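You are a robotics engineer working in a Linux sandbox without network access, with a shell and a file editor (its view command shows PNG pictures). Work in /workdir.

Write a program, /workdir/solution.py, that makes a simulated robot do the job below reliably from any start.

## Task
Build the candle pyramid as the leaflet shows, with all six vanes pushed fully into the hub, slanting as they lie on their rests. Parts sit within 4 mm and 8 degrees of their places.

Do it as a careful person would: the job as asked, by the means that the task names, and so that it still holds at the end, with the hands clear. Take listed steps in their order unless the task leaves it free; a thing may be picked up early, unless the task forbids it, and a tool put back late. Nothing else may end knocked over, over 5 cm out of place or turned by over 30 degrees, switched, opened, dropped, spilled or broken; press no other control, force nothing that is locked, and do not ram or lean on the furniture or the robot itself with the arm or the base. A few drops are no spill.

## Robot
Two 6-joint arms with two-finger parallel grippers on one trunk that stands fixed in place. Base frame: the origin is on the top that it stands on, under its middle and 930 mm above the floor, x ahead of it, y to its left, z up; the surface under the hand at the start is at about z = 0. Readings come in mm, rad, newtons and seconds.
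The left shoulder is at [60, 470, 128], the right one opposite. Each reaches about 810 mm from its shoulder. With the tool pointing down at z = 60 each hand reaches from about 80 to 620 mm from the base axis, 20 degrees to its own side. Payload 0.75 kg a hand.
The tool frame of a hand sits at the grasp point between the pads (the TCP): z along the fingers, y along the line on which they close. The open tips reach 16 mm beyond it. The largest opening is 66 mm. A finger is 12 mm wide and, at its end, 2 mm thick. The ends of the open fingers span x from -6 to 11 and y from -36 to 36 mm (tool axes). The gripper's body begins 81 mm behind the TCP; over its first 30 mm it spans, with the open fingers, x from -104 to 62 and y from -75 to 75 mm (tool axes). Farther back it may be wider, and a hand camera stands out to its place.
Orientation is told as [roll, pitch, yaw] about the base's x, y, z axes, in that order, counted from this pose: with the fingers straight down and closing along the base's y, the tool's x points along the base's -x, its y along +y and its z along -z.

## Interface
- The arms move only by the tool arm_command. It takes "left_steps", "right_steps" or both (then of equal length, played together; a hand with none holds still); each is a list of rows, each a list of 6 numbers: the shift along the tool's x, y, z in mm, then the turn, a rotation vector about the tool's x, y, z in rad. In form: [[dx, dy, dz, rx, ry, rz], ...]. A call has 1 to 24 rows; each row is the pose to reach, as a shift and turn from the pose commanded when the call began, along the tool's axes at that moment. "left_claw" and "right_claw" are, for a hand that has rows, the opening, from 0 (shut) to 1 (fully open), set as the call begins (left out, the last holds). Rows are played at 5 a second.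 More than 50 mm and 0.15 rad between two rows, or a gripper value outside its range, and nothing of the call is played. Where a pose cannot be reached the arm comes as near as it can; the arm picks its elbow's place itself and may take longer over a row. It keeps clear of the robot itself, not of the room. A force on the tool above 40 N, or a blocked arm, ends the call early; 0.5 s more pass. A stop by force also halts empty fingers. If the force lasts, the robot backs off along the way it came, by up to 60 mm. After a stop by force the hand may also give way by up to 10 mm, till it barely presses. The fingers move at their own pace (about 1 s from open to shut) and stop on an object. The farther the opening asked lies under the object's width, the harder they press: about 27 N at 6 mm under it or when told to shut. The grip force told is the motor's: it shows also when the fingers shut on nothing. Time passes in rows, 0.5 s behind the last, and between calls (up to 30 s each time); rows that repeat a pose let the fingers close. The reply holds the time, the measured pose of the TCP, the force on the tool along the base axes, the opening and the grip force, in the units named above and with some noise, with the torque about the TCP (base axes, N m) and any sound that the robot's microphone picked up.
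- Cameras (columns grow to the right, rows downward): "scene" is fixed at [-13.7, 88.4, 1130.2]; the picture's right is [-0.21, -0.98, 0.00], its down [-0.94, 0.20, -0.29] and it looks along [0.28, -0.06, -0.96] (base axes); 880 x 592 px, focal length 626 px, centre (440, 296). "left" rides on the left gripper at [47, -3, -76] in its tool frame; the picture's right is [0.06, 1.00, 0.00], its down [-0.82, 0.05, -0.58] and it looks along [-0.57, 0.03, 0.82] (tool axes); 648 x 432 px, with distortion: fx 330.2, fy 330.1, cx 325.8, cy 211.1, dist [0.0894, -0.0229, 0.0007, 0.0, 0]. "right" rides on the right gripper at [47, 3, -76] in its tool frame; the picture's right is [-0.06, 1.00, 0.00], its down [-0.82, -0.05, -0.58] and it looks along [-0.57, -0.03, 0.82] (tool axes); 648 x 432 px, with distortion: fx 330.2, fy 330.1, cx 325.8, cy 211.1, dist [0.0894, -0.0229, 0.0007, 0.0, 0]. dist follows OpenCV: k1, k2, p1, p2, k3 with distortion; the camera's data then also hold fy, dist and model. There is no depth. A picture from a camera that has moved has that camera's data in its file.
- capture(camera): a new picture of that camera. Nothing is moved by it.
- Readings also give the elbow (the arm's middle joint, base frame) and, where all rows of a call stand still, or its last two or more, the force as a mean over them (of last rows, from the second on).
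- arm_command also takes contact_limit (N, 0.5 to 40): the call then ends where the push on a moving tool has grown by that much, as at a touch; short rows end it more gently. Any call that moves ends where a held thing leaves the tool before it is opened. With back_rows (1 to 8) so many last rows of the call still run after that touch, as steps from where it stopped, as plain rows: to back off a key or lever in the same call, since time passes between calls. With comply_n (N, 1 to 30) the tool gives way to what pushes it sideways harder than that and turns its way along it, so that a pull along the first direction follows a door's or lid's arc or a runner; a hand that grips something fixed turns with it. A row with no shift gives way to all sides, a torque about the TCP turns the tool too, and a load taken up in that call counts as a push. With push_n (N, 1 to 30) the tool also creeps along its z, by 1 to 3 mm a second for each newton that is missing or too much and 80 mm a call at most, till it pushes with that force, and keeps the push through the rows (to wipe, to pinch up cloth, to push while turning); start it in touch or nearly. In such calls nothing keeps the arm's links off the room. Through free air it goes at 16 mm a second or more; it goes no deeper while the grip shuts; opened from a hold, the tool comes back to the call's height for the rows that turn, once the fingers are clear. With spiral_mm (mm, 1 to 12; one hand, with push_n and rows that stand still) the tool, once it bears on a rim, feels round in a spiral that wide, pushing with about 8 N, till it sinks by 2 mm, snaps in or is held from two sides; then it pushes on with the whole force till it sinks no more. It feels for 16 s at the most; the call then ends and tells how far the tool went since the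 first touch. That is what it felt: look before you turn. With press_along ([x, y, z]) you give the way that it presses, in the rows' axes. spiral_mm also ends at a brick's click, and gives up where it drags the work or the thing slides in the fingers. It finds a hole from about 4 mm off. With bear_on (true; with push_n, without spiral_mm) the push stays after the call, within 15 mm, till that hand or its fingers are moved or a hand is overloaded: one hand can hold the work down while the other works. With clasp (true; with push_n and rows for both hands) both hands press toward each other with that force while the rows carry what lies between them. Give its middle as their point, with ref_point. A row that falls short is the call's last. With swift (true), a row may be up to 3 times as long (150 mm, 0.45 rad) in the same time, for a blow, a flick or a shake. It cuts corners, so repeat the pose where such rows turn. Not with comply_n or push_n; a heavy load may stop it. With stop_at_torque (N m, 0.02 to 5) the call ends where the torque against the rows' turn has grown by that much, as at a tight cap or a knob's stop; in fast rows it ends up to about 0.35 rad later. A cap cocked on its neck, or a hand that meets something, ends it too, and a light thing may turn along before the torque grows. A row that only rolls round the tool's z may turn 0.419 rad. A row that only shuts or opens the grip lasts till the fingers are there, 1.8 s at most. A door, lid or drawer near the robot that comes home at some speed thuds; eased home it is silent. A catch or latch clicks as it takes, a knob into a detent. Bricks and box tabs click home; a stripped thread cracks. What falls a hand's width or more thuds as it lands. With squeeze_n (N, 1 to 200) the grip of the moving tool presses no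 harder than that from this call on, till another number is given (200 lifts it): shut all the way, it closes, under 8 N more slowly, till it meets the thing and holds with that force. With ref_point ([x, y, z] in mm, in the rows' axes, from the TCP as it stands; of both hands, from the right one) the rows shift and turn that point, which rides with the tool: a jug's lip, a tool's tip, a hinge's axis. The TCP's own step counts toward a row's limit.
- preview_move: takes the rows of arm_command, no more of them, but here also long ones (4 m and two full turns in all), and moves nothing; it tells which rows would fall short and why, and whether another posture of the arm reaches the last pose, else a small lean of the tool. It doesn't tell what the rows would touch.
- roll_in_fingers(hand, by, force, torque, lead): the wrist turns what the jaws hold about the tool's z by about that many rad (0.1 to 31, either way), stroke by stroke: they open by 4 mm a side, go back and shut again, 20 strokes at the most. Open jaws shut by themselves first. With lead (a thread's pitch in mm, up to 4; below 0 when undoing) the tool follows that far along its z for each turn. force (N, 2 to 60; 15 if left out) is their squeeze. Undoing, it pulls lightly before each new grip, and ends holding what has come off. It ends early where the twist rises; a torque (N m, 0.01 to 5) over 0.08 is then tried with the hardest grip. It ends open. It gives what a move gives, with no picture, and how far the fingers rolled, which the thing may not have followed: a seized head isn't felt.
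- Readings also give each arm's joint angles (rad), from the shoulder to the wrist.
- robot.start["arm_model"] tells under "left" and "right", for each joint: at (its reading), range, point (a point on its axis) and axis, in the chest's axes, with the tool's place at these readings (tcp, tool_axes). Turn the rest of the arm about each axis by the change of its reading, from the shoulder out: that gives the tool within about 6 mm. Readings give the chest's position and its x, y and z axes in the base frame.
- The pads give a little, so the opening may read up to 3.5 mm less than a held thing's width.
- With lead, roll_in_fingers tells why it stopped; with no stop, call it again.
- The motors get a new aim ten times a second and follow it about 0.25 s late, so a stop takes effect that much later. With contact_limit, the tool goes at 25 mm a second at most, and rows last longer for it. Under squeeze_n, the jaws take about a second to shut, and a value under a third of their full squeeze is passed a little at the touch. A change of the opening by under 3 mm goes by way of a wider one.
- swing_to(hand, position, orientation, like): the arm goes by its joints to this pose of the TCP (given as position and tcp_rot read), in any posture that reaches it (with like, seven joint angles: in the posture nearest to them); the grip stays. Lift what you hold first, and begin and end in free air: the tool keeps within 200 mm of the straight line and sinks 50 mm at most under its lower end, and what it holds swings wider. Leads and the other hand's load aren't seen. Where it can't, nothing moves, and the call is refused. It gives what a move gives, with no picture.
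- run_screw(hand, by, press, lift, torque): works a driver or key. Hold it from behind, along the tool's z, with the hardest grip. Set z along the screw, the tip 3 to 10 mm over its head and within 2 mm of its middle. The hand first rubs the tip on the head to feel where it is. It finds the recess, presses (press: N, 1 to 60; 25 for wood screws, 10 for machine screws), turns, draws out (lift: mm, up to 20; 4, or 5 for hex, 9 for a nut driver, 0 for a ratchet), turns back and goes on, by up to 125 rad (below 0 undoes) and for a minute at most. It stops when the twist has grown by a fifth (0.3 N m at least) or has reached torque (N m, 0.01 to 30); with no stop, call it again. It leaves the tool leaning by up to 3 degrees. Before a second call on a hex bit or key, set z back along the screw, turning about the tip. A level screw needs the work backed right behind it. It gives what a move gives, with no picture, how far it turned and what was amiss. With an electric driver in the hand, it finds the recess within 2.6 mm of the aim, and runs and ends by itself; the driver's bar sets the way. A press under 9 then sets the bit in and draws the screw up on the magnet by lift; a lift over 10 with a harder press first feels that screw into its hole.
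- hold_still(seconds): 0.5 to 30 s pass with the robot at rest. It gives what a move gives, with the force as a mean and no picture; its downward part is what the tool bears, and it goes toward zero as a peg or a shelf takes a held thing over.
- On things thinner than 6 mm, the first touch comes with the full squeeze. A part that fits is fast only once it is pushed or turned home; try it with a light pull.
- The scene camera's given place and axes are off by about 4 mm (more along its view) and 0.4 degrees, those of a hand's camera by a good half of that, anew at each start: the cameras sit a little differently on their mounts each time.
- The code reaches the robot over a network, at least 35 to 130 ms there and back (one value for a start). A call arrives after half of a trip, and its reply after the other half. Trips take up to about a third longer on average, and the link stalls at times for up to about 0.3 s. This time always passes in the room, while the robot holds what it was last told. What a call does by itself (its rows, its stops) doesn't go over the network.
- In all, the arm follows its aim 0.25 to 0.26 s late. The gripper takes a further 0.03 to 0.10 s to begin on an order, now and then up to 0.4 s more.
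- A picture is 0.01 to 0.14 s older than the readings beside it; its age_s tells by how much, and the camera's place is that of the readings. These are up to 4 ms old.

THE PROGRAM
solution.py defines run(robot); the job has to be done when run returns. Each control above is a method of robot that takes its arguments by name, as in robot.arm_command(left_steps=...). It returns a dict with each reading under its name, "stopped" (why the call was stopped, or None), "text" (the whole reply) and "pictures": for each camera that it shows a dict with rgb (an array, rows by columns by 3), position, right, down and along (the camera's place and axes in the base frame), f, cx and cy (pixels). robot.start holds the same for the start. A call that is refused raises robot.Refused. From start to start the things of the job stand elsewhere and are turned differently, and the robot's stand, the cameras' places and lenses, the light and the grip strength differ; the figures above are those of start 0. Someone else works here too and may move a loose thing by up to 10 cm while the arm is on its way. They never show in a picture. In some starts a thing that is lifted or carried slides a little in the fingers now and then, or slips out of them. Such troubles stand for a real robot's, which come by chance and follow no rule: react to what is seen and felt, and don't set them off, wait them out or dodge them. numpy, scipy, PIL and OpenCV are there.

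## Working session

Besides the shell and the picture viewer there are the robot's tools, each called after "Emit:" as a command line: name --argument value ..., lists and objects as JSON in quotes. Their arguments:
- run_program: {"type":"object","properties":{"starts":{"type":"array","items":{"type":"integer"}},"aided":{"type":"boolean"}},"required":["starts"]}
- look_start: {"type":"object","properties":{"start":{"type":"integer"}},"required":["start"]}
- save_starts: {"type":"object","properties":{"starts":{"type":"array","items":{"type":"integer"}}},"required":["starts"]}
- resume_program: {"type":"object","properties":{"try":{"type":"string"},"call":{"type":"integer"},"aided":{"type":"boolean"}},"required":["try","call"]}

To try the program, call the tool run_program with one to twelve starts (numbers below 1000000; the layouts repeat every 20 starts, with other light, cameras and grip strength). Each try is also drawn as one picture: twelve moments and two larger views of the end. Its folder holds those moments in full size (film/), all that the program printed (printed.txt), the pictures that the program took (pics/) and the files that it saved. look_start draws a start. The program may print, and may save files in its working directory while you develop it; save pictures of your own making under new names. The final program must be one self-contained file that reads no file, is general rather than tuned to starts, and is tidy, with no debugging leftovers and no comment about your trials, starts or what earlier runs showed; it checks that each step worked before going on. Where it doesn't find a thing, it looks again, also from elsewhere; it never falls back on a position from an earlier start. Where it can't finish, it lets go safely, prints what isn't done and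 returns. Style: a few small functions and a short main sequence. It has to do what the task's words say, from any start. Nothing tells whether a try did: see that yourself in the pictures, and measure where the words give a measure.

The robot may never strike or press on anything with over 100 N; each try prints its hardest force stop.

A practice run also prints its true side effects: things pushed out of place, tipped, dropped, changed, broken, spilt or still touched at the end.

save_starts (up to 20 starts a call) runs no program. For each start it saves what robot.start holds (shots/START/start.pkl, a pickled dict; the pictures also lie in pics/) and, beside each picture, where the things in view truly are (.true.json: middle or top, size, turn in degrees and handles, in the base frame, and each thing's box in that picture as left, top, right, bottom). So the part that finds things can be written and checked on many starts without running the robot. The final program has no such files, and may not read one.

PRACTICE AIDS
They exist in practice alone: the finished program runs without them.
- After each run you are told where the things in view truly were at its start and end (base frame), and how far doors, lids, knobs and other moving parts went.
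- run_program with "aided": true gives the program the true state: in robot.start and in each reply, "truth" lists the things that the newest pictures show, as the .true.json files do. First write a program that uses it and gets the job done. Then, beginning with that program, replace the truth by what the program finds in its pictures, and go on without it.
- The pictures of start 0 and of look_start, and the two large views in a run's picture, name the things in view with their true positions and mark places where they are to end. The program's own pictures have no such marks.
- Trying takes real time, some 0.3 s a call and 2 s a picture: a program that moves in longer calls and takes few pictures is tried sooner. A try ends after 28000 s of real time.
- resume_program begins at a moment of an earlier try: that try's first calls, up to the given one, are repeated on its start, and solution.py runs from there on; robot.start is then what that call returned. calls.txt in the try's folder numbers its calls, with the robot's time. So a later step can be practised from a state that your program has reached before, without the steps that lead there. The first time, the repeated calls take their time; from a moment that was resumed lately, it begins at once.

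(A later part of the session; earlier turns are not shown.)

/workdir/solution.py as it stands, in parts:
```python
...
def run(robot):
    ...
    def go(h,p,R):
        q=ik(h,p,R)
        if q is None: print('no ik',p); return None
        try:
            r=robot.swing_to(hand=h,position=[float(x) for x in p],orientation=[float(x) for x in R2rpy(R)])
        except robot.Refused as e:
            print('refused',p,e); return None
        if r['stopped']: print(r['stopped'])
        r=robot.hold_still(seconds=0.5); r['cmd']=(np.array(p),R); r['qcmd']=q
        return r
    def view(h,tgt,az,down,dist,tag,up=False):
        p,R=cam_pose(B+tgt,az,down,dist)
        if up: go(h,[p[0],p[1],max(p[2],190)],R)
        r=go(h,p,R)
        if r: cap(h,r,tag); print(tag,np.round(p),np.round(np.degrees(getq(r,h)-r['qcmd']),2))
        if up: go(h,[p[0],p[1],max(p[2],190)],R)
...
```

View /tmp/a.png

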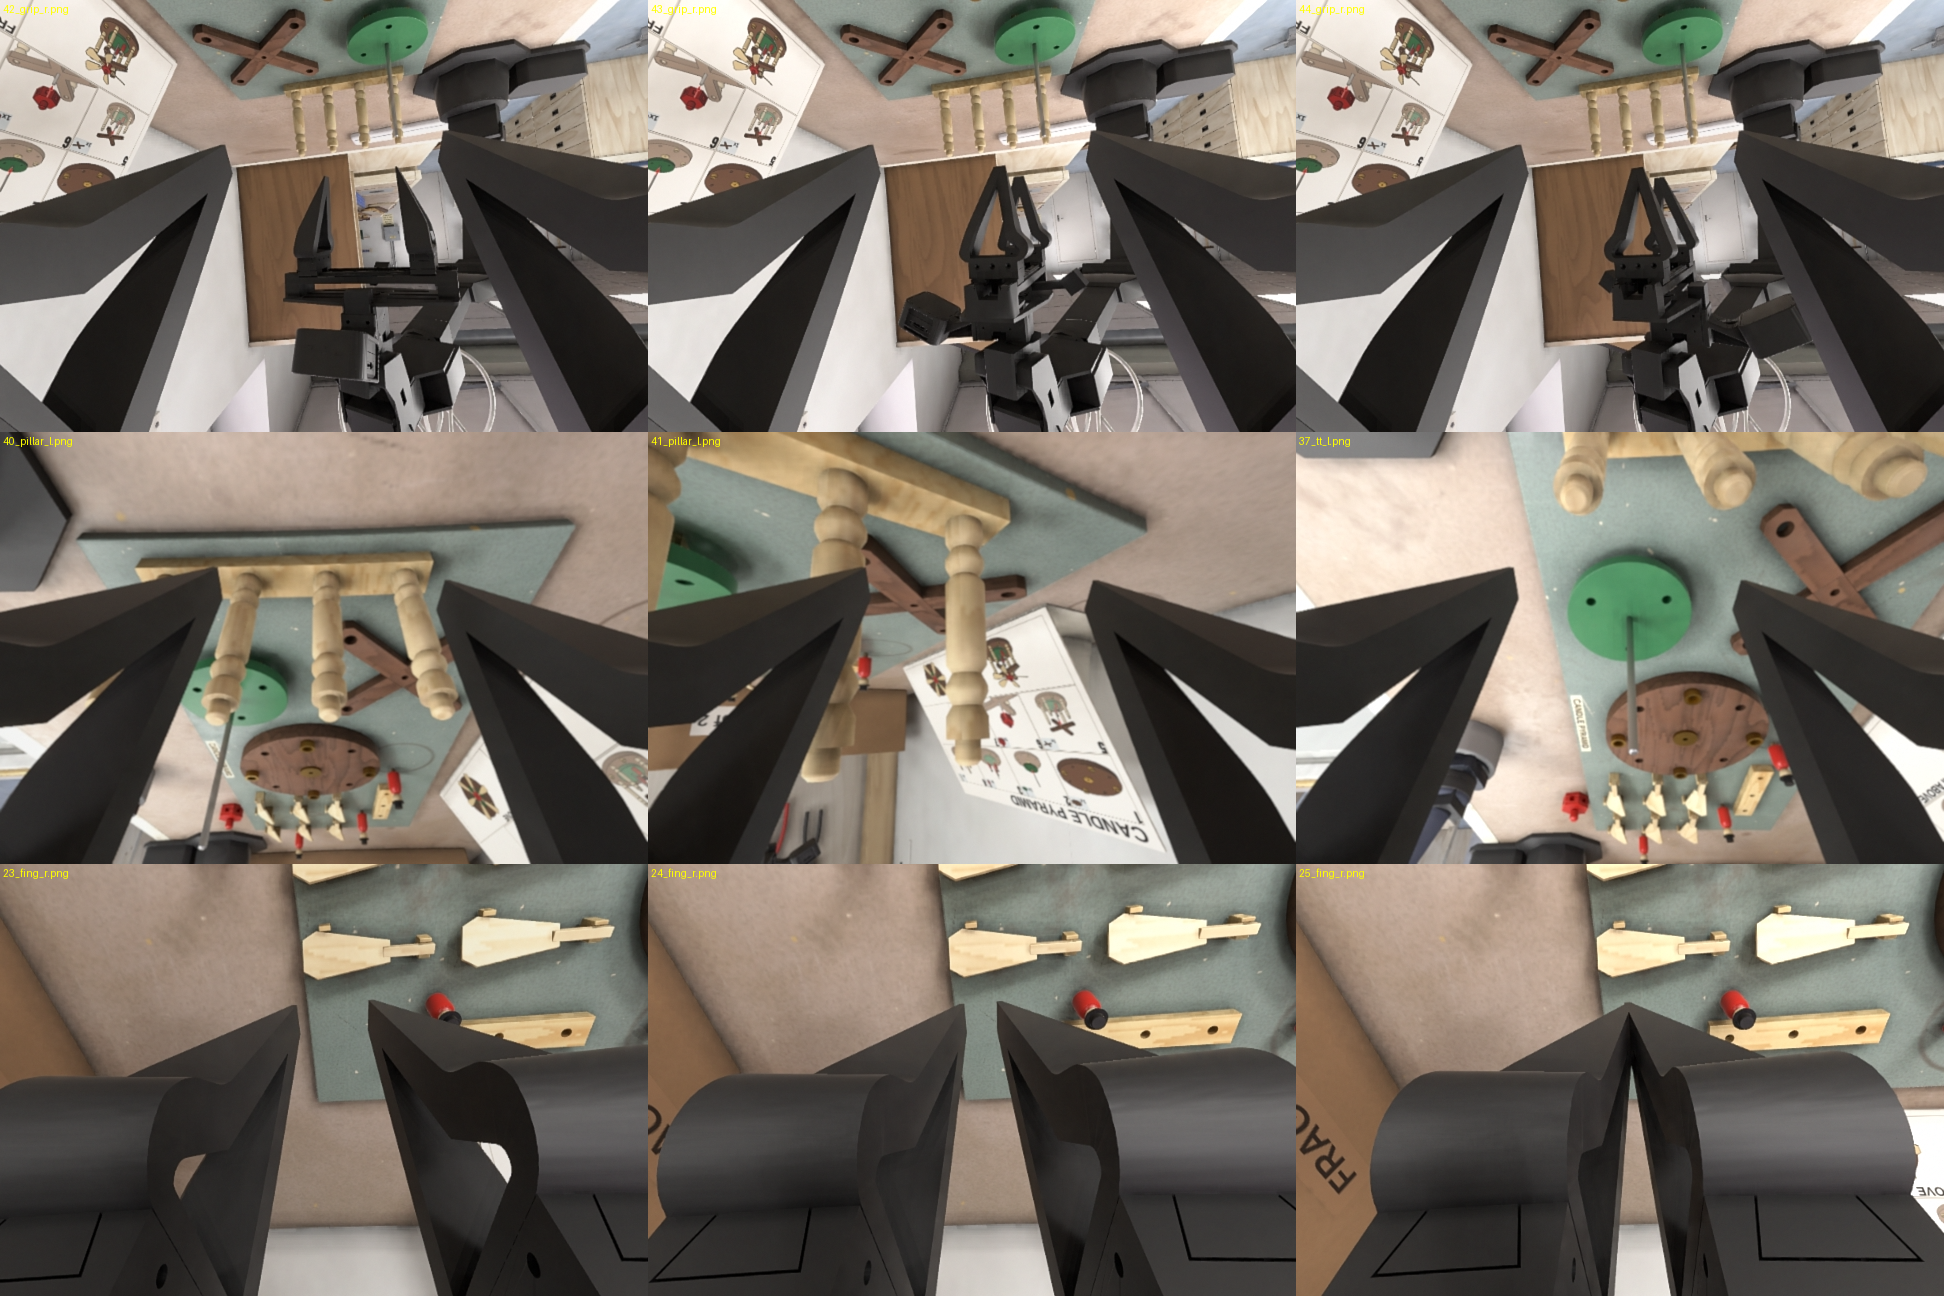

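```bash
mkdir -p /workdir/src; cd /workdir; cat > src/a_geom.py <<'EOF'
import itertools

import cv2
import numpy as np
from scipy.spatial import ConvexHull
from scipy.spatial.transform import Rotation

rad, deg = np.radians, np.degrees
X, Y, Z = np.eye(3)


# ---------------------------------------------------------------- poses (4 x 4, mm)

def unit(v):
    return v / np.maximum(np.linalg.norm(v, axis=-1, keepdims=True), 1e-12)


def norm(v):
    return float(np.linalg.norm(v))


def wrap(angle, period=2 * np.pi):
    return (angle + period / 2) % period - period / 2


def pose(p=(0, 0, 0), R=None):
    T = np.eye(4)
    T[:3, 3] = p
    if R is not None:
        T[:3, :3] = R
    return T


def rot(v):
    return cv2.Rodrigues(np.asarray(v, float))[0]


def turn(v):
    return pose(R=rot(v))


def inv(T):
    return pose(-T[:3, :3].T @ T[:3, 3], T[:3, :3].T)


def apply(T, points):
    return np.asarray(points, float) @ T[:3, :3].T + T[:3, 3]


def step(v):
    """The pose for a shift and a rotation vector."""
    return pose(v[:3], rot(v[3:]))


def offset(A, B):
    """Shift and rotation vector that lead from A to B, along A's axes."""
    D = inv(A) @ B
    return np.r_[D[:3, 3], Rotation.from_matrix(D[:3, :3]).as_rotvec()]


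def shifted(T, v):
    return pose(T[:3, 3] + v, T[:3, :3])


def rot_between(a, b):
    axis = np.cross(a, b)
    if norm(axis) < 1e-9 and a @ b < 0:
        return rot(np.pi * unit(np.cross(a, [0.6, 0.8, 0.01])))
    return rot(unit(axis) * np.arctan2(norm(axis), a @ b))


def angle_between(a, b):
    return deg(np.arctan2(norm(np.cross(a, b)), a @ b))


def heading(v):
    return np.arctan2(v[1], v[0])


def level(angle):
    return np.array([np.cos(angle), np.sin(angle), 0.0])
EOF
cat > src/b_shape.py <<'EOF'


# ---------------------------------------------------------------- shapes

COLOURS = dict(table=(185, 160, 148), mat=(118, 134, 128), walnut=(135, 92, 78), pine=(232, 205, 155),
               brass=(190, 145, 62), red=(195, 42, 42), black=(45, 45, 48), green=(75, 145, 95),
               steel=(120, 120, 118), hole=(38, 26, 22), knot=(120, 95, 60), socket=(95, 16, 18),
               paper=(240, 238, 235), robot=(48, 48, 50), unknown=(170, 165, 160))
MATERIAL = {name: i for i, name in enumerate(COLOURS)}
LOG_COLOUR = np.log(np.array(list(COLOURS.values())) + 20.0)
EDGE_STEP = 1.003
MAX_FACES = 12


class Shape:
    """Cone sections and convex blocks, with points along their edges."""

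    def __init__(self):
        self.cones = np.zeros((0, 11))      # foot, axis, height, two radii, material, outlined
        self.planes = np.zeros((0, MAX_FACES, 4))
        self.balls = np.zeros((0, 5))       # ball round each block, material
        self.edges = np.zeros((0, 6))       # point, direction

    def line(self, a, b):
        a, b = np.array(a, float), np.array(b, float)
        n = max(int(norm(b - a) / EDGE_STEP), 1)
        points = a + np.outer((np.arange(n) + 0.5) / n, b - a)
        self.edges = np.vstack([self.edges, np.c_[points, np.tile(unit(b - a), (n, 1))]])

    def circle(self, T, r, z):
        n = max(int(2 * np.pi * r / EDGE_STEP), 16)
        a = np.arange(n) * 2 * np.pi / n
        points = apply(T, np.c_[r * np.cos(a), r * np.sin(a), np.full(n, z)])
        self.edges = np.vstack([self.edges, np.c_[points, np.c_[-np.sin(a), np.cos(a), 0 * a] @ T[:3, :3].T]])

    def lathe(self, material, profile, T=np.eye(4), edges=True):
        """A turned piece from (radius, height) pairs that rise along T's z."""
        for (r0, z0), (r1, z1) in zip(profile, profile[1:]):
            if z1 > z0:
                row = [*apply(T, [0, 0, z0]), *T[:3, 2], z1 - z0, r0, r1, MATERIAL[material], edges]
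                self.cones = np.vstack([self.cones, row])
        for r, z in profile if edges else ():
            self.circle(T, r, z)
        return self

    def hole(self, x, y, z, r, material='hole'):
        self.lathe(material, [(r, z - 0.02), (r, z + 0.02)], pose([x, y, 0]), edges=False)
        self.circle(pose([x, y, 0]), r, z + 0.02)

    def block(self, material, corners):
        corners = np.array(corners, float)
        faces = ConvexHull(corners).equations
        faces = faces[np.unique(faces.round(4) + 0.0, axis=0, return_index=True)[1]]
        middle = (corners.min(0) + corners.max(0)) / 2
        self.planes = np.vstack([self.planes, [np.resize(faces, (MAX_FACES, 4))]])
        radius = np.linalg.norm(corners - middle, axis=1).max()
        self.balls = np.vstack([self.balls, [*middle, radius, MATERIAL[material]]])
        return self

    def prism(self, material, outline, z0, z1, T=np.eye(4), edges=True):
        low, high = (apply(T, [(x, y, z) for x, y in outline]) for z in (z0, z1))
        for i in range(len(outline)) if edges else ():
            self.line(high[i - 1], high[i])
            if z1 - z0 > 0.5:
                self.line(low[i - 1], low[i])
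                self.line(low[i], high[i])
        return self.block(material, np.vstack([low, high]))

    def box(self, material, xs, ys, zs, T=np.eye(4), edges=True):
        outline = [(xs[0], ys[0]), (xs[1], ys[0]), (xs[1], ys[1]), (xs[0], ys[1])]
        return self.prism(material, outline, *zs, T, edges)

    def outline(self, eye):
        """Edge points, with those where the turned pieces are seen to end from this eye."""
        c = self.cones[self.cones[:, 10] > 0]
        foot, axis, height, r0, r1 = c[:, :3], c[:, 3:6], c[:, 6], c[:, 7], c[:, 8]
        rise = np.sum((eye - foot) * axis, 1)
        out = eye - foot - rise[:, None] * axis
        cos = (r0 + (r1 - r0) / height * rise) / np.maximum(np.linalg.norm(out, axis=1), 1e-6)
        counts = np.where(abs(cos) < 0.98, np.maximum(height / EDGE_STEP, 1), 0).astype(int)
        i = np.repeat(np.arange(len(c)), counts)
        s = ((np.arange(len(i)) - (np.cumsum(counts) - counts)[i] + 0.5) / counts[i])[:, None]
        parts = [self.edges]
        for side in (-1, 1):
            way = cos[i, None] * unit(out[i]) + side * np.sqrt(1 - cos[i, None] ** 2) * np.cross(axis[i], unit(out[i]))
            run = axis[i] * height[i, None] + way * (r1 - r0)[i, None]
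            parts.append(np.c_[foot[i] + way * r0[i, None] + s * run, unit(run)])
        return np.vstack(parts)


class Frame:
    """A pose, perhaps riding on another one, and the shape that it carries."""

    def __init__(self, T, shape=None, parent=None):
        self.T, self.shape, self.parent = T, shape, parent

    def world(self):
        return self.T if self.parent is None else self.parent.world() @ self.T

    def chain(self):
        return [self] + (self.parent.chain() if self.parent else [])


def pairs_near(rays, centres, radii):
    """The rays from the origin that pass through each ball."""
    along = rays.astype('f4') @ centres.T.astype('f4')
    need = np.sum(centres ** 2, 1) - radii ** 2 - 1
    return np.nonzero(along > np.where(need > 0, np.sqrt(abs(need)), -1e9).astype('f4'))


def hit_cones(rays, cones):
    i, j = pairs_near(rays, cones[:, :3] + cones[:, 3:6] * cones[:, 6:7] / 2,
                      np.hypot(cones[:, 6] / 2, cones[:, 7:9].max(1)))
    d, c = rays[i], cones[j]
    o, axis, height, r0, r1 = -c[:, :3], c[:, 3:6], c[:, 6], c[:, 7], c[:, 8]
    oz, dz, k = np.sum(o * axis, 1), np.sum(d * axis, 1) + 1e-12, (r1 - r0) / height
    o, d = o - oz[:, None] * axis, d - dz[:, None] * axis
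    a, b = np.sum(d * d, 1) - (k * dz) ** 2 + 1e-12, np.sum(o * d, 1) - (r0 + k * oz) * k * dz
    disc = b * b - a * (np.sum(o * o, 1) - (r0 + k * oz) ** 2)
    side = (-b - np.sqrt(abs(disc))) / a
    side[(disc < 0) | (abs(oz + side * dz - height / 2) > height / 2) | (side < 0)] = np.inf
    cap = (np.where(dz < 0, height, 0) - oz) / dz
    cap[(np.linalg.norm(o + cap[:, None] * d, axis=1) > np.where(dz < 0, r1, r0)) | (cap < 0)] = np.inf
    t = np.minimum(side, cap)
    flank = unit(unit(o + np.minimum(t, 1e5)[:, None] * d) - k[:, None] * axis)
    return i, j, t, np.where((cap < side)[:, None], -np.sign(dz)[:, None] * axis, flank)


def hit_blocks(rays, planes, balls):
    i, j = pairs_near(rays, balls[:, :3], balls[:, 3])
    slope = np.einsum('nfk,nk->nf', planes[j, :, :3], rays[i]) + 1e-12
    t = -planes[j, :, 3] / slope
    enter = np.where(slope < 0, t, -np.inf)
    face, near = enter.argmax(1), enter.max(1)
    near[(near > np.where(slope > 0, t, np.inf).min(1)) | (near < 0)] = np.inf
    return i, j, near, planes[j, face, :3]


def cast(bodies, eye, rays):
    """Distance, material, surface normal and body number of what each ray meets first."""
    cones, planes, balls = [], [], []
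    for number, body in enumerate(bodies):
        T, s = shifted(body.world(), -eye), body.shape
        c, b = s.cones, s.balls
        cones.append(np.c_[apply(T, c[:, :3]), c[:, 3:6] @ T[:3, :3].T, c[:, 6:10], np.full(len(c), number)])
        planes.append(s.planes @ inv(T))
        balls.append(np.c_[apply(T, b[:, :3]), b[:, 3:], np.full(len(b), number)])
    cones, planes, balls = np.vstack(cones), np.vstack(planes), np.vstack(balls)
    depth, normal = np.full(len(rays), 1e5), np.tile(Z, (len(rays), 1))
    labels = np.tile([MATERIAL['unknown'], -1], (len(rays), 1))
    for (i, j, t, n), solids in ((hit_cones(rays, cones), cones), (hit_blocks(rays, planes, balls), balls)):
        np.minimum.at(depth, i, t)
        first = t <= depth[i]
        normal[i[first]], labels[i[first]] = n[first], solids[j[first], -2:]
    return depth, labels[:, 0], normal, labels[:, 1]
EOF
cat > src/d_fit.py <<'EOF'


# ---------------------------------------------------------------- fitting shapes to pictures

def camera_pose(picture):
    u, _, vt = np.linalg.svd(np.column_stack([picture['right'], picture['down'], picture['along']]))
    return pose(picture['position'], u @ vt)


class View(Frame):
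    """A picture, the pose of its camera and the bodies that may show in it."""

    def __init__(self, picture, T, parent=None, bodies=()):
        super().__init__(T, None, parent)
        self.bodies = list(bodies)
        self.rgb = np.asarray(picture['rgb'], 'f4')
        self.log = np.log(self.rgb + 20)
        self.size = np.array(self.rgb.shape[1::-1])
        self.f = np.array([picture['f'], picture.get('fy', picture['f'])])
        self.centre = np.array([picture['cx'], picture['cy']]) - 0.5
        self.dist = np.array(picture.get('dist', np.zeros(5)), float)

    def project(self, points):
        p = apply(inv(self.world()), points)
        xy = p[..., :2] / np.maximum(p[..., 2:], 1e-3)
        k1, k2, p1, p2, k3 = self.dist
        x, y = xy[..., 0], xy[..., 1]
        r2 = np.minimum(x * x + y * y, 2.0)
        skew = np.stack([2 * p1 * x * y + p2 * (r2 + 2 * x * x), p1 * (r2 + 2 * y * y) + 2 * p2 * x * y], -1)
        bent = xy * (1 + r2 * (k1 + r2 * (k2 + r2 * k3)))[..., None] + np.clip(skew, -0.01, 0.01)
        return bent * self.f + self.centre

    def rays(self, pixels):
        flat = ((np.reshape(pixels, (-1, 1, 2)) - self.centre) / self.f).astype(float)
        xy = cv2.undistortPoints(flat, np.eye(3), self.dist)[:, 0]
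        return unit(np.c_[xy, np.ones(len(xy))]) @ self.world()[:3, :3].T

    def eye(self):
        return self.world()[:3, 3]

    def on_level(self, pixels, z):
        rays = self.rays(pixels)
        return self.eye() + rays * ((z - self.eye()[2]) / np.minimum(rays[:, 2:], -1e-3))

    def inside(self, pixels, margin=3):
        return np.all((pixels > margin) & (pixels < self.size - 1 - margin), -1)


def lookup(image, pixels):
    return cv2.remap(image, pixels[..., 0].astype('f4'), pixels[..., 1].astype('f4'), cv2.INTER_LINEAR,
                     borderMode=cv2.BORDER_REPLICATE)


def shade(material, normal):
    return LOG_COLOUR[material] + np.log(0.68 + 0.32 * normal[:, 2:])


class Edges:
    """The edge points that a view should show, with the change of colour across each."""

    def __init__(self, view, subjects, wanted=None, spacing=5.0):
        self.view, eye = view, view.eye()
        self.subjects = [b for b in view.bodies if b in subjects]
        rows = []
        for number, body in enumerate(self.subjects):
            e = body.shape.outline(apply(inv(body.world()), eye))
            T = body.world()
            p = apply(T, e[:, :3])
            a, b = view.project(p), view.project(p + 0.1 * e[:, 3:] @ T[:3, :3].T)
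            gap = np.linalg.norm(b - a, axis=1) * 10 * EDGE_STEP
            share = gap / (spacing * 0.4 if wanted and body in wanted else spacing)
            keep = view.inside(a) & (np.arange(len(e)) * 0.618034 % 1 < share)
            rows.append(np.c_[np.full(len(e), number), e[:, :3], p, a, unit(b - a)[:, ::-1] * [1, -1]][keep])
        rows = np.vstack(rows + [np.zeros((0, 11))])
        if len(rows):
            distance = np.linalg.norm(rows[:, 4:7] - eye, axis=1)
            rows = rows[cast(view.bodies, eye, unit(rows[:, 4:7] - eye))[0] > distance - 0.4]
        change = np.zeros((len(rows), 3))
        if len(rows):
            pixels = rows[:, 7:9] + np.array([-2.4, -0.7, 0.7, 2.4])[:, None, None] * rows[:, 9:11]
            _, material, normal, _ = cast(view.bodies, eye, view.rays(pixels))
            colour, material = shade(material, normal).reshape(4, -1, 3), material.reshape(4, -1)
            change = colour[2] - colour[1]
            size = np.linalg.norm(change, axis=1)
            clutter = np.linalg.norm(colour[1] - colour[0], axis=1) + np.linalg.norm(colour[3] - colour[2], axis=1)
            keep = (size > 0.3) & (clutter < np.maximum(0.9 * size, 0.5))
            rows, change = rows[keep], change[keep]
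        self.owner, self.local, self.normal = rows[:, 0].astype(int), rows[:, 1:4], rows[:, 9:11]
        self.change = unit(change)

    def of(self, body):
        return self.owner == (self.subjects.index(body) if body in self.subjects else -1)

    def points(self):
        T = np.array([b.world() for b in self.subjects] + [np.eye(4)])[self.owner]
        return np.einsum('nij,nj->ni', T[:, :3, :3], self.local) + T[:, :3, 3]

    def motion(self, frames):
        """The points' pixels, and how these move with each frame's six freedoms."""
        p = self.points()
        pixels = self.view.project(p)
        slope = np.stack([self.view.project(p + 0.01 * d) - pixels for d in np.eye(3)], -1) * 100
        J = np.zeros((len(p), 2, 6 * len(frames)))
        for k, frame in enumerate(frames):
            rides = np.array([frame in b.chain() for b in self.subjects] + [False])[self.owner]
            sign = rides.astype(float) - (frame in self.view.chain())
            if sign.any():
                T = frame.world()
                along = slope @ T[:3, :3] * sign[:, None, None]
                J[:, :, 6 * k:6 * k + 6] = np.concatenate([along, np.cross(apply(inv(T), p)[:, None], along)], 2)
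        return pixels, J

    def search(self, reach):
        """Find each point's edge along its normal, to a part of a pixel."""
        pixels = self.view.project(self.points())
        self.found, self.weight = pixels, np.zeros(len(pixels))
        if not len(pixels):
            return
        s = np.arange(-2 * reach - 4, 2 * reach + 5) / 2
        line = pixels[:, None] + s[:, None] * self.normal[:, None]
        aside = self.normal[:, None, ::-1] * [1, -1]
        rgb = sum(lookup(self.view.rgb, line + k * aside) for k in (-0.8, 0, 0.8)) / 3
        log = np.log(rgb + 20)
        jump = log[:, 6:] - log[:, :-6]
        strength = np.einsum('nsk,nk->ns', jump, self.change)
        strength *= np.clip((abs(strength) / (np.linalg.norm(jump, axis=2) + 1e-6) - 0.2) / 0.5, 0, 1)
        s = s[3:-3]
        slope = np.einsum('nsk,nk->ns', rgb[:, 5:-1] - rgb[:, 1:-5], self.change)
        peak = (slope[:, 1:-1] >= slope[:, :-2]) & (slope[:, 1:-1] > slope[:, 2:])
        merit = peak * np.sqrt(np.maximum(strength[:, 1:-1], 0)) * (1 - 0.5 * (s[1:-1] / reach) ** 2)
        k, n = merit.argmax(1) + 1, np.arange(len(pixels))
        a, b, c = slope[n, k - 1], slope[n, k], slope[n, k + 1]
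        shift = s[k] + 0.25 * np.clip((a - c) / np.minimum(a - 2 * b + c, -1e-6), -1, 1)
        self.found = pixels + shift[:, None] * self.normal
        self.weight = np.clip((strength[n, k] - 0.07) / 0.2, 0, 1) * (merit.max(1) > 0)

    def misses(self):
        return np.sum((self.found - self.view.project(self.points())) * self.normal, 1)


def spread(shift, tilt):
    """Standard deviations of a pose from mm and degrees."""
    return np.diag(np.r_[np.broadcast_to(shift, 3), rad(np.broadcast_to(tilt, 3))] + 1e-6)


class Fit:
    """Moves the free frames, each within its spread, till the subjects' edges lie on those in the views."""

    def __init__(self, views, subjects, free):
        self.views, self.subjects, self.frames = views, subjects, list(free)
        self.prior = [f.T.copy() for f in self.frames]
        self.root = np.zeros((6 * len(free),) * 2)
        for k, f in enumerate(self.frames):
            self.root[6 * k:6 * k + 6, 6 * k:6 * k + 6] = free[f]
        self.x = np.zeros(len(self.root))

    def set(self, x):
        self.x = x
        for f, T, v in zip(self.frames, self.prior, (self.root @ x).reshape(-1, 6)):
            f.T = T @ step(v)

    def sample(self, spacing=5.0):
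        self.edges = [Edges(v, self.subjects, self.frames, spacing) for v in self.views]

    def sweep(self, width=2.5, budget=5000):
        """Try a grid over the freedoms that move the edges most; returns the grid's step in pixels."""
        self.sample(9.0)
        sets = [(e, *e.motion(self.frames)) for e in self.edges if len(e.owner)]
        if not sets:
            return 0
        A = np.vstack([J.reshape(-1, len(self.x)) for _, _, J in sets]) @ self.root
        size, modes = np.linalg.eigh(A.T @ A / (len(A) / 2))
        size, pitch = np.sqrt(np.maximum(size, 1e-12)), 2.0
        while np.prod(2 * np.floor(width * size / pitch) + 1) > budget:
            pitch *= 1.1
        ticks = [np.arange(-n, n + 1) * pitch / s for s, n in zip(size, np.floor(width * size / pitch))]
        grid = np.array(list(itertools.product(*ticks))) @ modes.T
        score, count = np.zeros(len(grid)), 0
        for e, pixels, J in sets:
            soft = cv2.GaussianBlur(e.view.log, (0, 0), pitch * 0.5)
            slopes = np.dstack([np.gradient(soft, axis=1), np.gradient(soft, axis=0)]).reshape(-1, 6) * (pitch + 1)
            want = (e.normal[:, :, None] * e.change[:, None]).reshape(-1, 6).astype('f4')
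            for i in range(0, len(pixels), 1 + len(pixels) // 400):
                at = np.clip(pixels[i] + 0.5 + grid @ (J[i] @ self.root).T, 0, e.view.size - 1).astype(int)
                g = slopes[at[:, 1] * e.view.size[0] + at[:, 0]]
                power = np.sum(g * g, 1)
                score += np.maximum(g @ want[i], 0) ** 2 / (power + 0.02)
                count += 1
        self.set(self.x + grid[np.argmax(score / count - 0.004 * np.sum((grid + self.x) ** 2, 1))])
        return pitch

    def solve(self, softness):
        for _ in range(4):
            H, g = np.eye(len(self.x)), -self.x
            for e in self.edges:
                pixels, J = e.motion(self.frames)
                A = np.einsum('nk,nkj->nj', e.normal, J) @ self.root
                miss = np.sum((e.found - pixels) * e.normal, 1)
                w = e.weight / (1 + (miss / softness) ** 2) ** 2 / max(softness, 1.0) ** 2
                H, g = H + A.T @ (A * w[:, None]), g + A.T @ (w * miss)
            self.set(self.x + np.linalg.solve(H, g))
        self.covariance = self.root @ np.linalg.inv(H) @ self.root.T

    def refine(self, reaches=(8, 5, 3, 2)):
        for reach in reaches:
            self.sample()
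            for _ in range(2):
                for e in self.edges:
                    e.search(reach)
                self.solve(reach * 0.5)
        return self

    def support(self, *bodies):
        """The share and the number of the bodies' edge points that the pictures bear out."""
        good = np.concatenate([((e.weight > 0.15) & (abs(e.misses()) < 1.1))[e.of(b)]
                               for e in self.edges for b in bodies])
        return (good.mean() if len(good) else 0.0), int(good.sum())

    def doubt(self, frame):
        k = 6 * self.frames.index(frame)
        return self.covariance[k:k + 6, k:k + 6]
EOF
cat > dev/params.py <<'EOF'
P=dict(
 base_r=105,base_top=32,ring_at=90,ring_ro=10,ring_ri=6.5,ring_top=41,bear_r=16,bear_top=36,bear_h=3.2,hole_at=85,hole_r=5.5,
 mat_x0=-150,mat_x1=210,mat_y0=-370,mat_y1=375,
 pr_x0=-110,pr_x1=110,pr_y0=330,pr_y1=360,pr_top=26,
 tb_x=-70,tb_y=205,tb_w=30,tb_top=28,tb_h=3.2,
 sr_x0=115,sr_x1=145,sr_y0=-270,sr_y1=-110,sr_top=24,sr_h=4.4,
 lab_x0=-146,lab_x1=-131,lab_y0=-63,lab_y1=65,
 cr_x=112,cr_y=215,cr_l=100,cr_w=13,cr_c=7,cr_h=5.7,cr_m=4.2,cr_at=85,
 tt_r=56,tt_z0=13,tt_z1=21,tt_s=3,tt_at=40,tt_h=4.4,tt_tip=3,tt_tr=1.2,
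 v_x=-100,v_y=-130,v_z=30,v_sw=4,v_sh=4,v_sl=40,v_b0=37,v_w0=9,v_b1=98,v_w1=21,v_w2=13,v_t=1.5,v_a=30,
 hub_r=22,hub_h=24,hub_k=8,hub_kc=3,hub_kr=5,so_w=5,so_z0=7,so_z1=17,
 s_pr=3.8,s_pl=9,s_tr=2.5,s_tl=1.5,s_r0=9,s_z0=9,s_r1=10,s_z1=11,s_r2=9.5,s_z2=30,s_r3=8,s_z3=36,s_r4=5,s_z4=40,s_hr=7,s_hz=45,s_br=9,s_b0=50,s_b1=52,s_cr=6,
 p_pr=5,p_pl=12,p_tr=3,p_tl=2.5,p_r=10,p_z1=24,p_n1=28,p_nr=6.5,p_b=34,p_br=9.5,p_n2=41,p_z2=46,p_sr=9,
)
EOF
cat > dev/pmodel.py <<'EOF'
def build(P):
    g=type('G',(),P); S={}
    kit=Shape()
    kit.box('table',(-420,420),(-1100,900),(-20,0),edges=False)
    kit.box('mat',(g.mat_x0,g.mat_x1),(g.mat_y0,g.mat_y1),(0,12))
    kit.box('paper',(g.lab_x0,g.lab_x1),(g.lab_y0,g.lab_y1),(12,12.1))
    kit.box('pine',(g.pr_x0,g.pr_x1),(g.pr_y0,g.pr_y1),(12,g.pr_top))
    kit.box('pine',(g.tb_x-g.tb_w,g.tb_x+g.tb_w),(g.tb_y-g.tb_w,g.tb_y+g.tb_w),(12,g.tb_top)); kit.hole(g.tb_x,g.tb_y,g.tb_top,g.tb_h,'knot')
    kit.box('pine',(g.sr_x0,g.sr_x1),(g.sr_y0,g.sr_y1),(12,g.sr_top))
    for y in (-130,-190,-250): kit.hole(130,y,g.sr_top,g.sr_h,'knot')
    S['kit']=kit
    b=Shape().lathe('walnut',[(g.base_r,12),(g.base_r,g.base_top)]).lathe('brass',[(g.bear_r,g.base_top),(g.bear_r,g.bear_top)])
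    b.hole(0,0,g.bear_top,g.bear_h)
    for k in range(4):
        x,y,_=g.ring_at*level(k*np.pi/2); b.lathe('brass',[(g.ring_ro,g.base_top),(g.ring_ro,g.ring_top)],pose([x,y,0])); b.hole(x,y,g.ring_top,g.ring_ri)
        x,y,_=g.hole_at*level(k*np.pi/2+np.pi/4); b.hole(x,y,g.base_top,g.hole_r)
    S['base']=b
    c=Shape(); l,w,k=g.cr_l,g.cr_w,g.cr_c
    for a in (0,np.pi/2):
        c.prism('walnut',[(l,w-k),(l-k,w),(k-l,w),(-l,w-k),(-l,k-w),(k-l,-w),(l-k,-w),(l,k-w)],0,12,turn(a*Z))
    for k in range(4): c.hole(*(g.cr_at*level(k*np.pi/2))[:2],12,g.cr_h)
    c.hole(0,0,12,g.cr_m); S['cross']=c
    t=Shape().lathe('green',[(g.tt_r,g.tt_z0),(g.tt_r,g.tt_z1)]).lathe('steel',[(1,0),(g.tt_s,3),(g.tt_s,g.tt_z0)]).lathe('steel',[(g.tt_s,g.tt_z1),(g.tt_s,157-g.tt_tip),(g.tt_tr,157)])
    for k in range(3): t.hole(*(g.tt_at*level(k*2*np.pi/3))[:2],g.tt_z1,g.tt_h)
    S['tt']=t
    v=Shape().box('pine',(0,g.v_sl),(-g.v_sw,g.v_sw),(-g.v_sh,g.v_sh))
    v.prism('pine',[(g.v_b0,-g.v_w0),(g.v_b1,-g.v_w1),(110,-g.v_w2),(110,g.v_w2),(g.v_b1,g.v_w1),(g.v_b0,g.v_w0)],-g.v_t,g.v_t,turn(rad(g.v_a)*X))
    S['vane']=v
    h=Shape().prism('red',[(g.hub_r/np.cos(np.pi/6)*level(np.pi/6+k*np.pi/3))[:2] for k in range(6)],0,g.hub_h).lathe('red',[(g.hub_k,g.hub_h),(g.hub_k,40-g.hub_kc),(g.hub_kr,40)])
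    for k in range(6): h.box('socket',(g.so_z0,g.so_z1),(-g.so_w,g.so_w),(g.hub_r-.02,g.hub_r+.02),turn(k*np.pi/3*Z)@turn(-np.pi/2*Y))
    S['hub']=h
    s=Shape().lathe('pine',[(g.s_tr,0),(g.s_pr,g.s_tl),(g.s_pr,g.s_z0)]).lathe('red',[(g.s_r0,g.s_z0),(g.s_r1,g.s_z1),(g.s_r2,g.s_z2),(g.s_r3,g.s_z3),(g.s_r4,g.s_z4)])
    s.lathe('pine',[(g.s_r4,g.s_z4),(g.s_hr,g.s_hz-1.5),(g.s_hr,g.s_hz+1.5),(g.s_hr-1,g.s_b0)]).lathe('black',[(g.s_br,g.s_b0),(g.s_br,g.s_b1),(g.s_cr,g.s_b1),(g.s_cr,60)])
    S['singer']=s
    half=[(g.p_tr,0),(g.p_pr,g.p_tl),(g.p_pr,g.p_pl),(g.p_r,g.p_pl),(g.p_r,g.p_z1),(g.p_nr,g.p_n1),(g.p_br,g.p_b-2),(g.p_br,g.p_b+2),(g.p_nr,g.p_n2),(g.p_sr,g.p_z2)]
    S['pillar']=Shape().lathe('pine',half+[(r,132-z) for r,z in half[::-1]])
    return S
EOF
cat > dev/dv.py <<'EOF'
import sys,pickle,time,json,glob
sys.path.insert(0,'/workdir/dev')
for f in ('src/a_geom.py','src/b_shape.py','src/d_fit.py','dev/pmodel.py','dev/params.py'): exec(open('/workdir/'+f).read())
np.set_printoptions(precision=2,suppress=True,linewidth=170)
def draw(e,scale=1,crop=None):
    im=e.view.rgb.astype('u1'); x0=y0=0
    if crop: x0,y0,x1,y1=crop; im=im[y0:y1,x0:x1]
    im=cv2.resize(im,None,fx=scale,fy=scale,interpolation=cv2.INTER_CUBIC)
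    px=e.view.project(e.points()); good=(e.weight>.15)&(abs(e.misses())<1.1) if hasattr(e,'found') else np.ones(len(px),bool)
    for p,g_ in zip(px,good):
        q=(p-[x0,y0]+.5)*scale-.5
        cv2.circle(im,(int(q[0]*16),int(q[1]*16)),16,(0,255,0) if g_ else (0,80,255),-1,cv2.LINE_AA,4)
    return im
def sheet(ims,out,cols=3):
    h=max(i.shape[0] for i in ims); w=max(i.shape[1] for i in ims)
    W=np.zeros((h*((len(ims)+cols-1)//cols),w*cols,3),'u1')
    for k,i in enumerate(ims): W[k//cols*h:k//cols*h+i.shape[0],k%cols*w:k%cols*w+i.shape[1]]=i
    cv2.imwrite(out,W[...,::-1])
R0=np.diag([-1.,1,-1])
def read_pose(r,h): return pose(r[h+'_position'],Rotation.from_euler('xyz',r[h+'_tcp_rot']).as_matrix()@R0)
EOF
cat > dev/t1.py <<'EOF'
exec(open('/workdir/dev/dv.py').read())
L=pickle.load(open('runs/004_start17/log.pkl','rb'))
for i in (22,23,24,25,26,27):
    e=L[i]; M=inv(read_pose(e['r'],e['h']))@camera_pose(e['pic']); print(e['r'][e['h']+'_gripper_width'],M[:3,3],np.round(M[:3,:3].T,3).ravel())
sheet([cv2.resize(L[i]['pic']['rgb'],None,fx=1.5,fy=1.5) for i in (26,22)],'/tmp/a.png',2)
EOF
python3 dev/t1.py
```

```text
43.8 [ 47.87   3.02 -75.78] [-0.06  1.   -0.   -0.82 -0.05 -0.57 -0.57 -0.03  0.82]
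21.9 [ 47.68   3.05 -75.6 ] [-0.06  1.    0.   -0.82 -0.05 -0.57 -0.57 -0.03  0.82]
10.2 [ 48.02   3.15 -76.06] [-0.06  1.    0.   -0.82 -0.05 -0.57 -0.57 -0.03  0.82]
0.1 [ 48.02   3.05 -76.06] [-0.06  1.    0.   -0.82 -0.05 -0.57 -0.57 -0.04  0.82]
65.7 [ 47.92   3.05 -76.06] [-0.06  1.    0.   -0.82 -0.05 -0.57 -0.57 -0.04  0.82]
66.0 [ 47.03  -2.33 -76.34] [ 0.06  1.    0.   -0.82  0.05 -0.57 -0.57  0.04  0.82]
```

View /tmp/a.png

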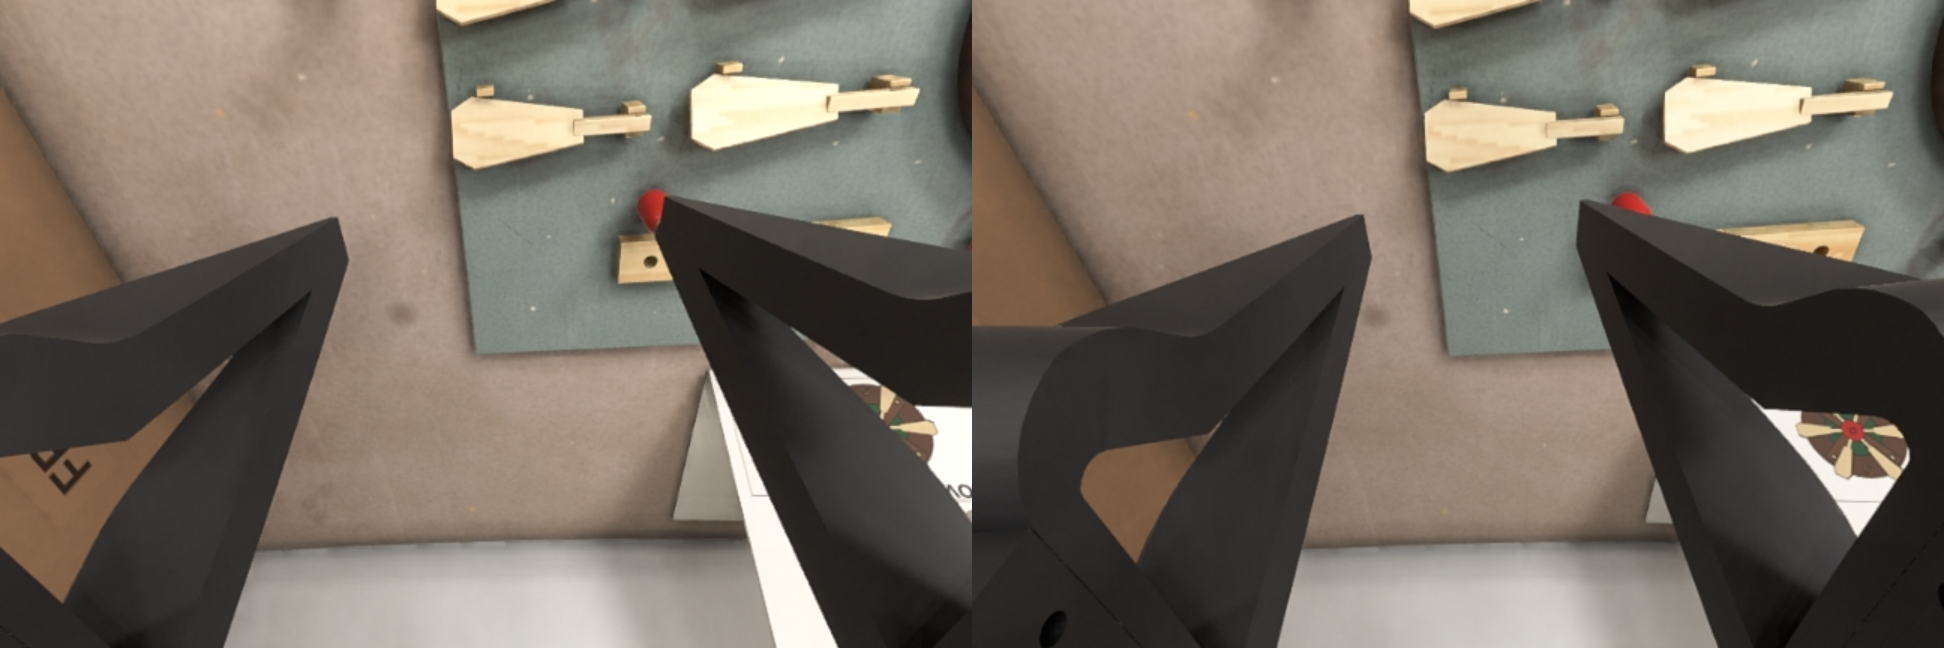

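```bash
cd /workdir; cat > dev/t1.py <<'EOF'
exec(open('/workdir/dev/dv.py').read())
from scipy.optimize import least_squares
L=pickle.load(open('runs/004_start17/log.pkl','rb'))
e=L[26]; M=inv(read_pose(e['r'],e['h']))@camera_pose(e['pic']); v=View(e['pic'],M)
def tri(obs):
    def f(x): return np.concatenate([v.project(np.array([x[0],s*(w/2+x[1]),x[2]]))-(np.array(p)/k) for s,w,p,k in obs])
    r=least_squares(f,[0,0,0]); return r.x,np.abs(r.fun).max()
print('tip top',tri([(-1,65.7,(338,218),1.5),(-1,43.8,(391,215),1.5),(1,65.7,(665,196),1.5),(1,43.8,(610,199),1.5),(1,0.1,(334,139),1)]))
print('tip bot',tri([(-1,65.7,(348,260),1.5),(-1,43.8,(399,258),1.5),(1,65.7,(654,237),1.5),(1,43.8,(606,243),1.5)]))
print('knee',tri([(-1,65.7,(120,343),1.5),(-1,43.8,(231,335),1.5),(1,65.7,(920,298),1.5),(1,43.8,(790,304),1.5),(-1,21.9,(222,220),1),(1,21.9,(449,209),1)]))
print('knuckle top inner',tri([(-1,43.8,(140,325),1.5),(1,43.8,(885,288),1.5),(-1,21.9,(195,213),1),(1,21.9,(485,198),1)]))
def fp(obs):
    def f(x):
        out=[]
        for s,w,p,k in obs:
            a,b=[np.array([q[0],s*(w/2+q[1]),q[2]]) for q in (A,(x[0],x[1],-55))]
            px=v.project(a+np.linspace(0,1.3,400)[:,None]*(b-a)); d=px-np.array(p)/k; i=np.argmin(np.linalg.norm(d,axis=1)); t=unit(px[min(i+1,399)]-px[max(i-1,0)]); out.append(d[i]@[t[1],-t[0]])
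        return out
    r=least_squares(f,X0,diff_step=1e-3); return r.x,np.abs(r.fun).max()
A=(-2,0,16);X0=[-25,2]
print('low edge',fp([(-1,65.7,(222,647),1.5),(-1,43.8,(306,647),1.5),(1,65.7,(840,647),1.5),(1,43.8,(760,647),1.5),(-1,.1,(314,431),1),(1,.1,(365,431),1)]))
A=(8,2,16);X0=[20,20]
print('top outer',fp([(-1,65.7,(0,322),1.5),(-1,43.8,(88,324),1.5),(1,65.7,(971,250),1.5),(1,43.8,(946,279),1.5),(-1,.1,(205,207),1),(1,.1,(470,193),1)]))
EOF
python3 dev/t1.py
```

```text
tip top (array([ 2.46,  3.87, 32.07]), np.float64(10.547805346003145))
tip bot (array([-17.19,   8.73,  49.1 ]), np.float64(10.415964110031553))
knee (array([ 15.46,   9.29, -30.76]), np.float64(28.10462393817022))
knuckle top inner (array([ 20.65,  11.94, -35.84]), np.float64(34.688057370048426))
low edge (array([-26.25,   6.6 ]), np.float64(23.220641112766504))
top outer (array([22.85, 34.87]), np.float64(10.18620590028922))
```

```bash
cd /workdir; sed -i 's/v=View(e\[.pic.\],M)/M=shifted(M,[0,-3.0,0]); v=View(e["pic"],M)/' dev/t1.py; python3 dev/t1.py
```

```text
tip top (array([ 7.77,  0.22, 19.39]), np.float64(1.5200057053023954))
tip bot (array([-4.02,  1.31, 23.76]), np.float64(2.7726101983047613))
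knee (array([ 18.44,   6.14, -34.92]), np.float64(3.6652935581913653))
knuckle top inner (array([ 26.7 ,   5.39, -44.77]), np.float64(2.465607505641671))
low edge (array([-23.33,   5.39]), np.float64(9.265574117566219))
top outer (array([24.64, 29.01]), np.float64(2.729099270197354))
```

```bash
cd /workdir; cat >> dev/params.py <<'EOF'
P.update(fx1=8.5,fx0=-1,fz1=16,fz0=16,fy0=0,ft=1.5,fb0=-25,fb1=26,fyi=3,fyo=28,kx=23,kz=-48,kr=7,ky=28)
EOF
cat >> dev/pmodel.py <<'EOF'
def finger(P,s):
    g=type('G',(),P); f=Shape(); m=np.array([1,s,1])
    c=np.array([(g.fx1,g.fy0,g.fz1),(g.fx0,g.fy0,g.fz0),(g.fx1,g.fy0+g.ft,g.fz1),(g.fx0,g.fy0+g.ft,g.fz0),(g.fb1,g.fyi,-55),(g.fb0,g.fyi,-55),(g.fb1,g.fyo,-55),(g.fb0,g.fyo,-55)])*m
    f.block('robot',c); f.line(c[0],c[1]); f.line(c[1],c[5]); f.line(c[2],c[6])
    f.lathe('robot',[(g.kr,g.fyi),(g.kr,g.ky)],pose([g.kx,0,g.kz])@turn(-s*np.pi/2*X))
    return f
EOF
cat >> dev/dv.py <<'EOF'
def parfit(fits,names,rebuild,P,reach=3,soft=1.0,sig=1.0,it=2):
    """fits: list of Fit (already sampled); rebuild(P) swaps shapes in the bodies. Gauss-Newton on named params."""
    for _ in range(it):
        rebuild(P); sets=[]
        for F in fits:
            F.refine((reach,)); sets.append(F)
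        def locals_():
            out={}
            for F in fits:
                for e in F.edges:
                    for b in e.subjects:
                        if e.of(b).any(): out[id(e),id(b)]=b.shape.outline(apply(inv(b.world()),e.view.eye()))[:,:3]
            return out
        base=locals_(); idx={}
        from scipy.spatial import cKDTree
        for F in fits:
            for e in F.edges:
                for b in e.subjects:
                    if (id(e),id(b)) in base: idx[id(e),id(b)]=cKDTree(base[id(e),id(b)]).query(e.local[e.of(b)])[1]
        D={id(e):np.zeros((len(e.owner),len(names))) for F in fits for e in F.edges}
        for k,n in enumerate(names):
            Q=dict(P); Q[n]+=1e-3; rebuild(Q); new=locals_()
            for F in fits:
                for e in F.edges:
                    p0=e.view.project(e.points()); keep=e.local.copy()
                    for b in e.subjects:
                        key=id(e),id(b)
                        if key in base and new[key].shape==base[key].shape: e.local[e.of(b)]+=(new[key]-base[key])[idx[key]]
                    D[id(e)][:,k]=np.clip(np.sum((e.view.project(e.points())-p0)*e.normal,1)*1e3,-30,30); e.local=keep
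        rebuild(P); H=np.eye(len(names))/sig**2; g=np.zeros(len(names))
        for F in fits:
            As,Bs,ws,ms=[],[],[],[]
            for e in F.edges:
                px,J=e.motion(F.frames); As.append(np.einsum('nk,nkj->nj',e.normal,J)@F.root); Bs.append(D[id(e)])
                m=e.misses(); ms.append(m); ws.append(e.weight/(1+(m/soft)**2)**2)
            A,B,w,m=np.vstack(As),np.vstack(Bs),np.concatenate(ws),np.concatenate(ms)
            Haa=np.linalg.inv(np.eye(A.shape[1])+A.T@(A*w[:,None])); Hab=A.T@(B*w[:,None])
            H+=B.T@(B*w[:,None])-Hab.T@Haa@Hab; g+=B.T@(w*m)-Hab.T@Haa@(A.T@(w*m)-F.x)
        d=np.linalg.solve(H,g)
        for n,x in zip(names,d): P[n]=round(float(P[n]+x),3)
    rebuild(P); sd=np.sqrt(np.diag(np.linalg.inv(H)))
    print(' '.join(f'{n}={P[n]:.2f}({s:.2f})' for n,s in zip(names,sd)))
def saveP(P): open('/workdir/dev/params.py','w').write('P='+repr(P)+'\n')
EOF
cat > dev/t2.py <<'EOF'
exec(open('/workdir/dev/dv.py').read())
L=pickle.load(open('runs/004_start17/log.pkl','rb'))
groups=[[(L[i]['pic'],L[i]['r'],'right') for i in (22,23,24,26,5,8)]]
for s in range(0,20):
    st=pickle.load(open(f'shots/{s}/start.pkl','rb'))
    for h in ('left','right'): groups.append([(st['pictures'][h],st,h)])
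fits=[];FB=[]
for gr in groups:
    pic,r,h=gr[0]; mount=Frame(inv(read_pose(r,h))@camera_pose(pic)); views=[];sub=[]
    for pic,r,h in gr:
        b=[Frame(pose([0,s*r[h+'_gripper_width']/2,0]),finger(P,s)) for s in (1,-1)]; FB.append(b); sub+=b
        views.append(View(pic,np.eye(4),mount,b))
    F=Fit(views,sub,{mount:spread([1.5,1.5,2.5],.25)}); F.sweep(); F.refine(); fits.append(F)
def rebuild(P):
    a,b=finger(P,1),finger(P,-1)
    for x in FB: x[0].shape,x[1].shape=a,b
for reach,soft in ((10,5),(8,4),(5,2),(3,1),(3,1)):
    parfit(fits,'fx1 fx0 fy0 fb0 fb1 fyi fyo kx kz kr ky'.split(),rebuild,P,reach,soft,3)
off=np.array([offset(F.prior[0],F.frames[0].T) for F in fits]); off[:,3:]=deg(off[:,3:])
print(off.mean(0),off.std(0)); print([round(F.support(*F.subjects)[0],2) for F in fits])
saveP(P)
for F in fits[:3]: F.refine((2,))
sheet([draw(e) for e in fits[0].edges[:4]]+[draw(F.edges[0]) for F in fits[1:3]],'/tmp/a.png')
EOF
time python3 dev/t2.py
```

```text
fx1=8.19(0.27) fx0=-1.72(0.27) fy0=0.01(0.05) fb0=-26.37(0.32) fb1=23.00(0.28) fyi=6.67(0.07) fyo=32.12(0.38) kx=17.62(0.33) kz=-47.67(0.28) kr=8.82(0.08) ky=29.02(2.97)
fx1=8.23(0.27) fx0=-1.78(0.27) fy0=-0.10(0.04) fb0=-27.65(0.29) fb1=22.35(0.28) fyi=7.16(0.05) fyo=33.23(0.41) kx=15.78(0.30) kz=-46.50(0.20) kr=9.40(0.07) ky=29.97(0.13)
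fx1=8.24(0.27) fx0=-1.80(0.27) fy0=-0.09(0.04) fb0=-27.63(0.30) fb1=22.35(0.28) fyi=7.16(0.05) fyo=33.05(0.40) kx=15.37(0.32) kz=-46.44(0.21) kr=9.60(0.09) ky=30.10(0.16)
fx1=8.23(0.27) fx0=-1.84(0.27) fy0=-0.04(0.05) fb0=-27.40(0.30) fb1=22.45(0.29) fyi=7.08(0.06) fyo=32.68(0.42) kx=15.42(0.34) kz=-46.77(0.25) kr=9.64(0.10) ky=30.03(0.20)
fx1=8.22(0.27) fx0=-1.85(0.27) fy0=-0.02(0.05) fb0=-27.34(0.31) fb1=22.46(0.29) fyi=7.06(0.06) fyo=32.64(0.42) kx=15.47(0.36) kz=-46.88(0.26) kr=9.63(0.11) ky=29.98(0.21)
[-0.06 -0.08  0.33 -0.01 -0.01 -0.04] [1.54 1.6  2.49 0.09 0.2  0.17]
[np.float64(0.87), np.float64(0.99), np.float64(0.98), np.float64(0.96), np.float64(0.98), np.float64(0.95), np.float64(0.95), np.float64(0.94), np.float64(0.94), np.float64(1.0), np.float64(0.96), np.float64(0.96), np.float64(0.88), np.float64(0.93), np.float64(0.99), np.float64(0.96), np.float64(0.98), np.float64(0.97), np.float64(0.98), np.float64(0.94), np.float64(0.9), np.float64(0.93), np.float64(0.97), np.float64(0.96), np.float64(0.91), np.float64(0.94), np.float64(0.96), np.float64(0.97), np.float64(0.98), np.float64(0.98), np.float64(0.99), np.float64(0.94), np.float64(1.0), np.float64(0.96), np.float64(0.99), np.float64(0.97), np.float64(0.92), np.float64(0.9), np.float64(0.94), np.float64(0.96), np.float64(0.98)]
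real	0m8.996s
user	0m8.558s
sys	0m0.609s
```

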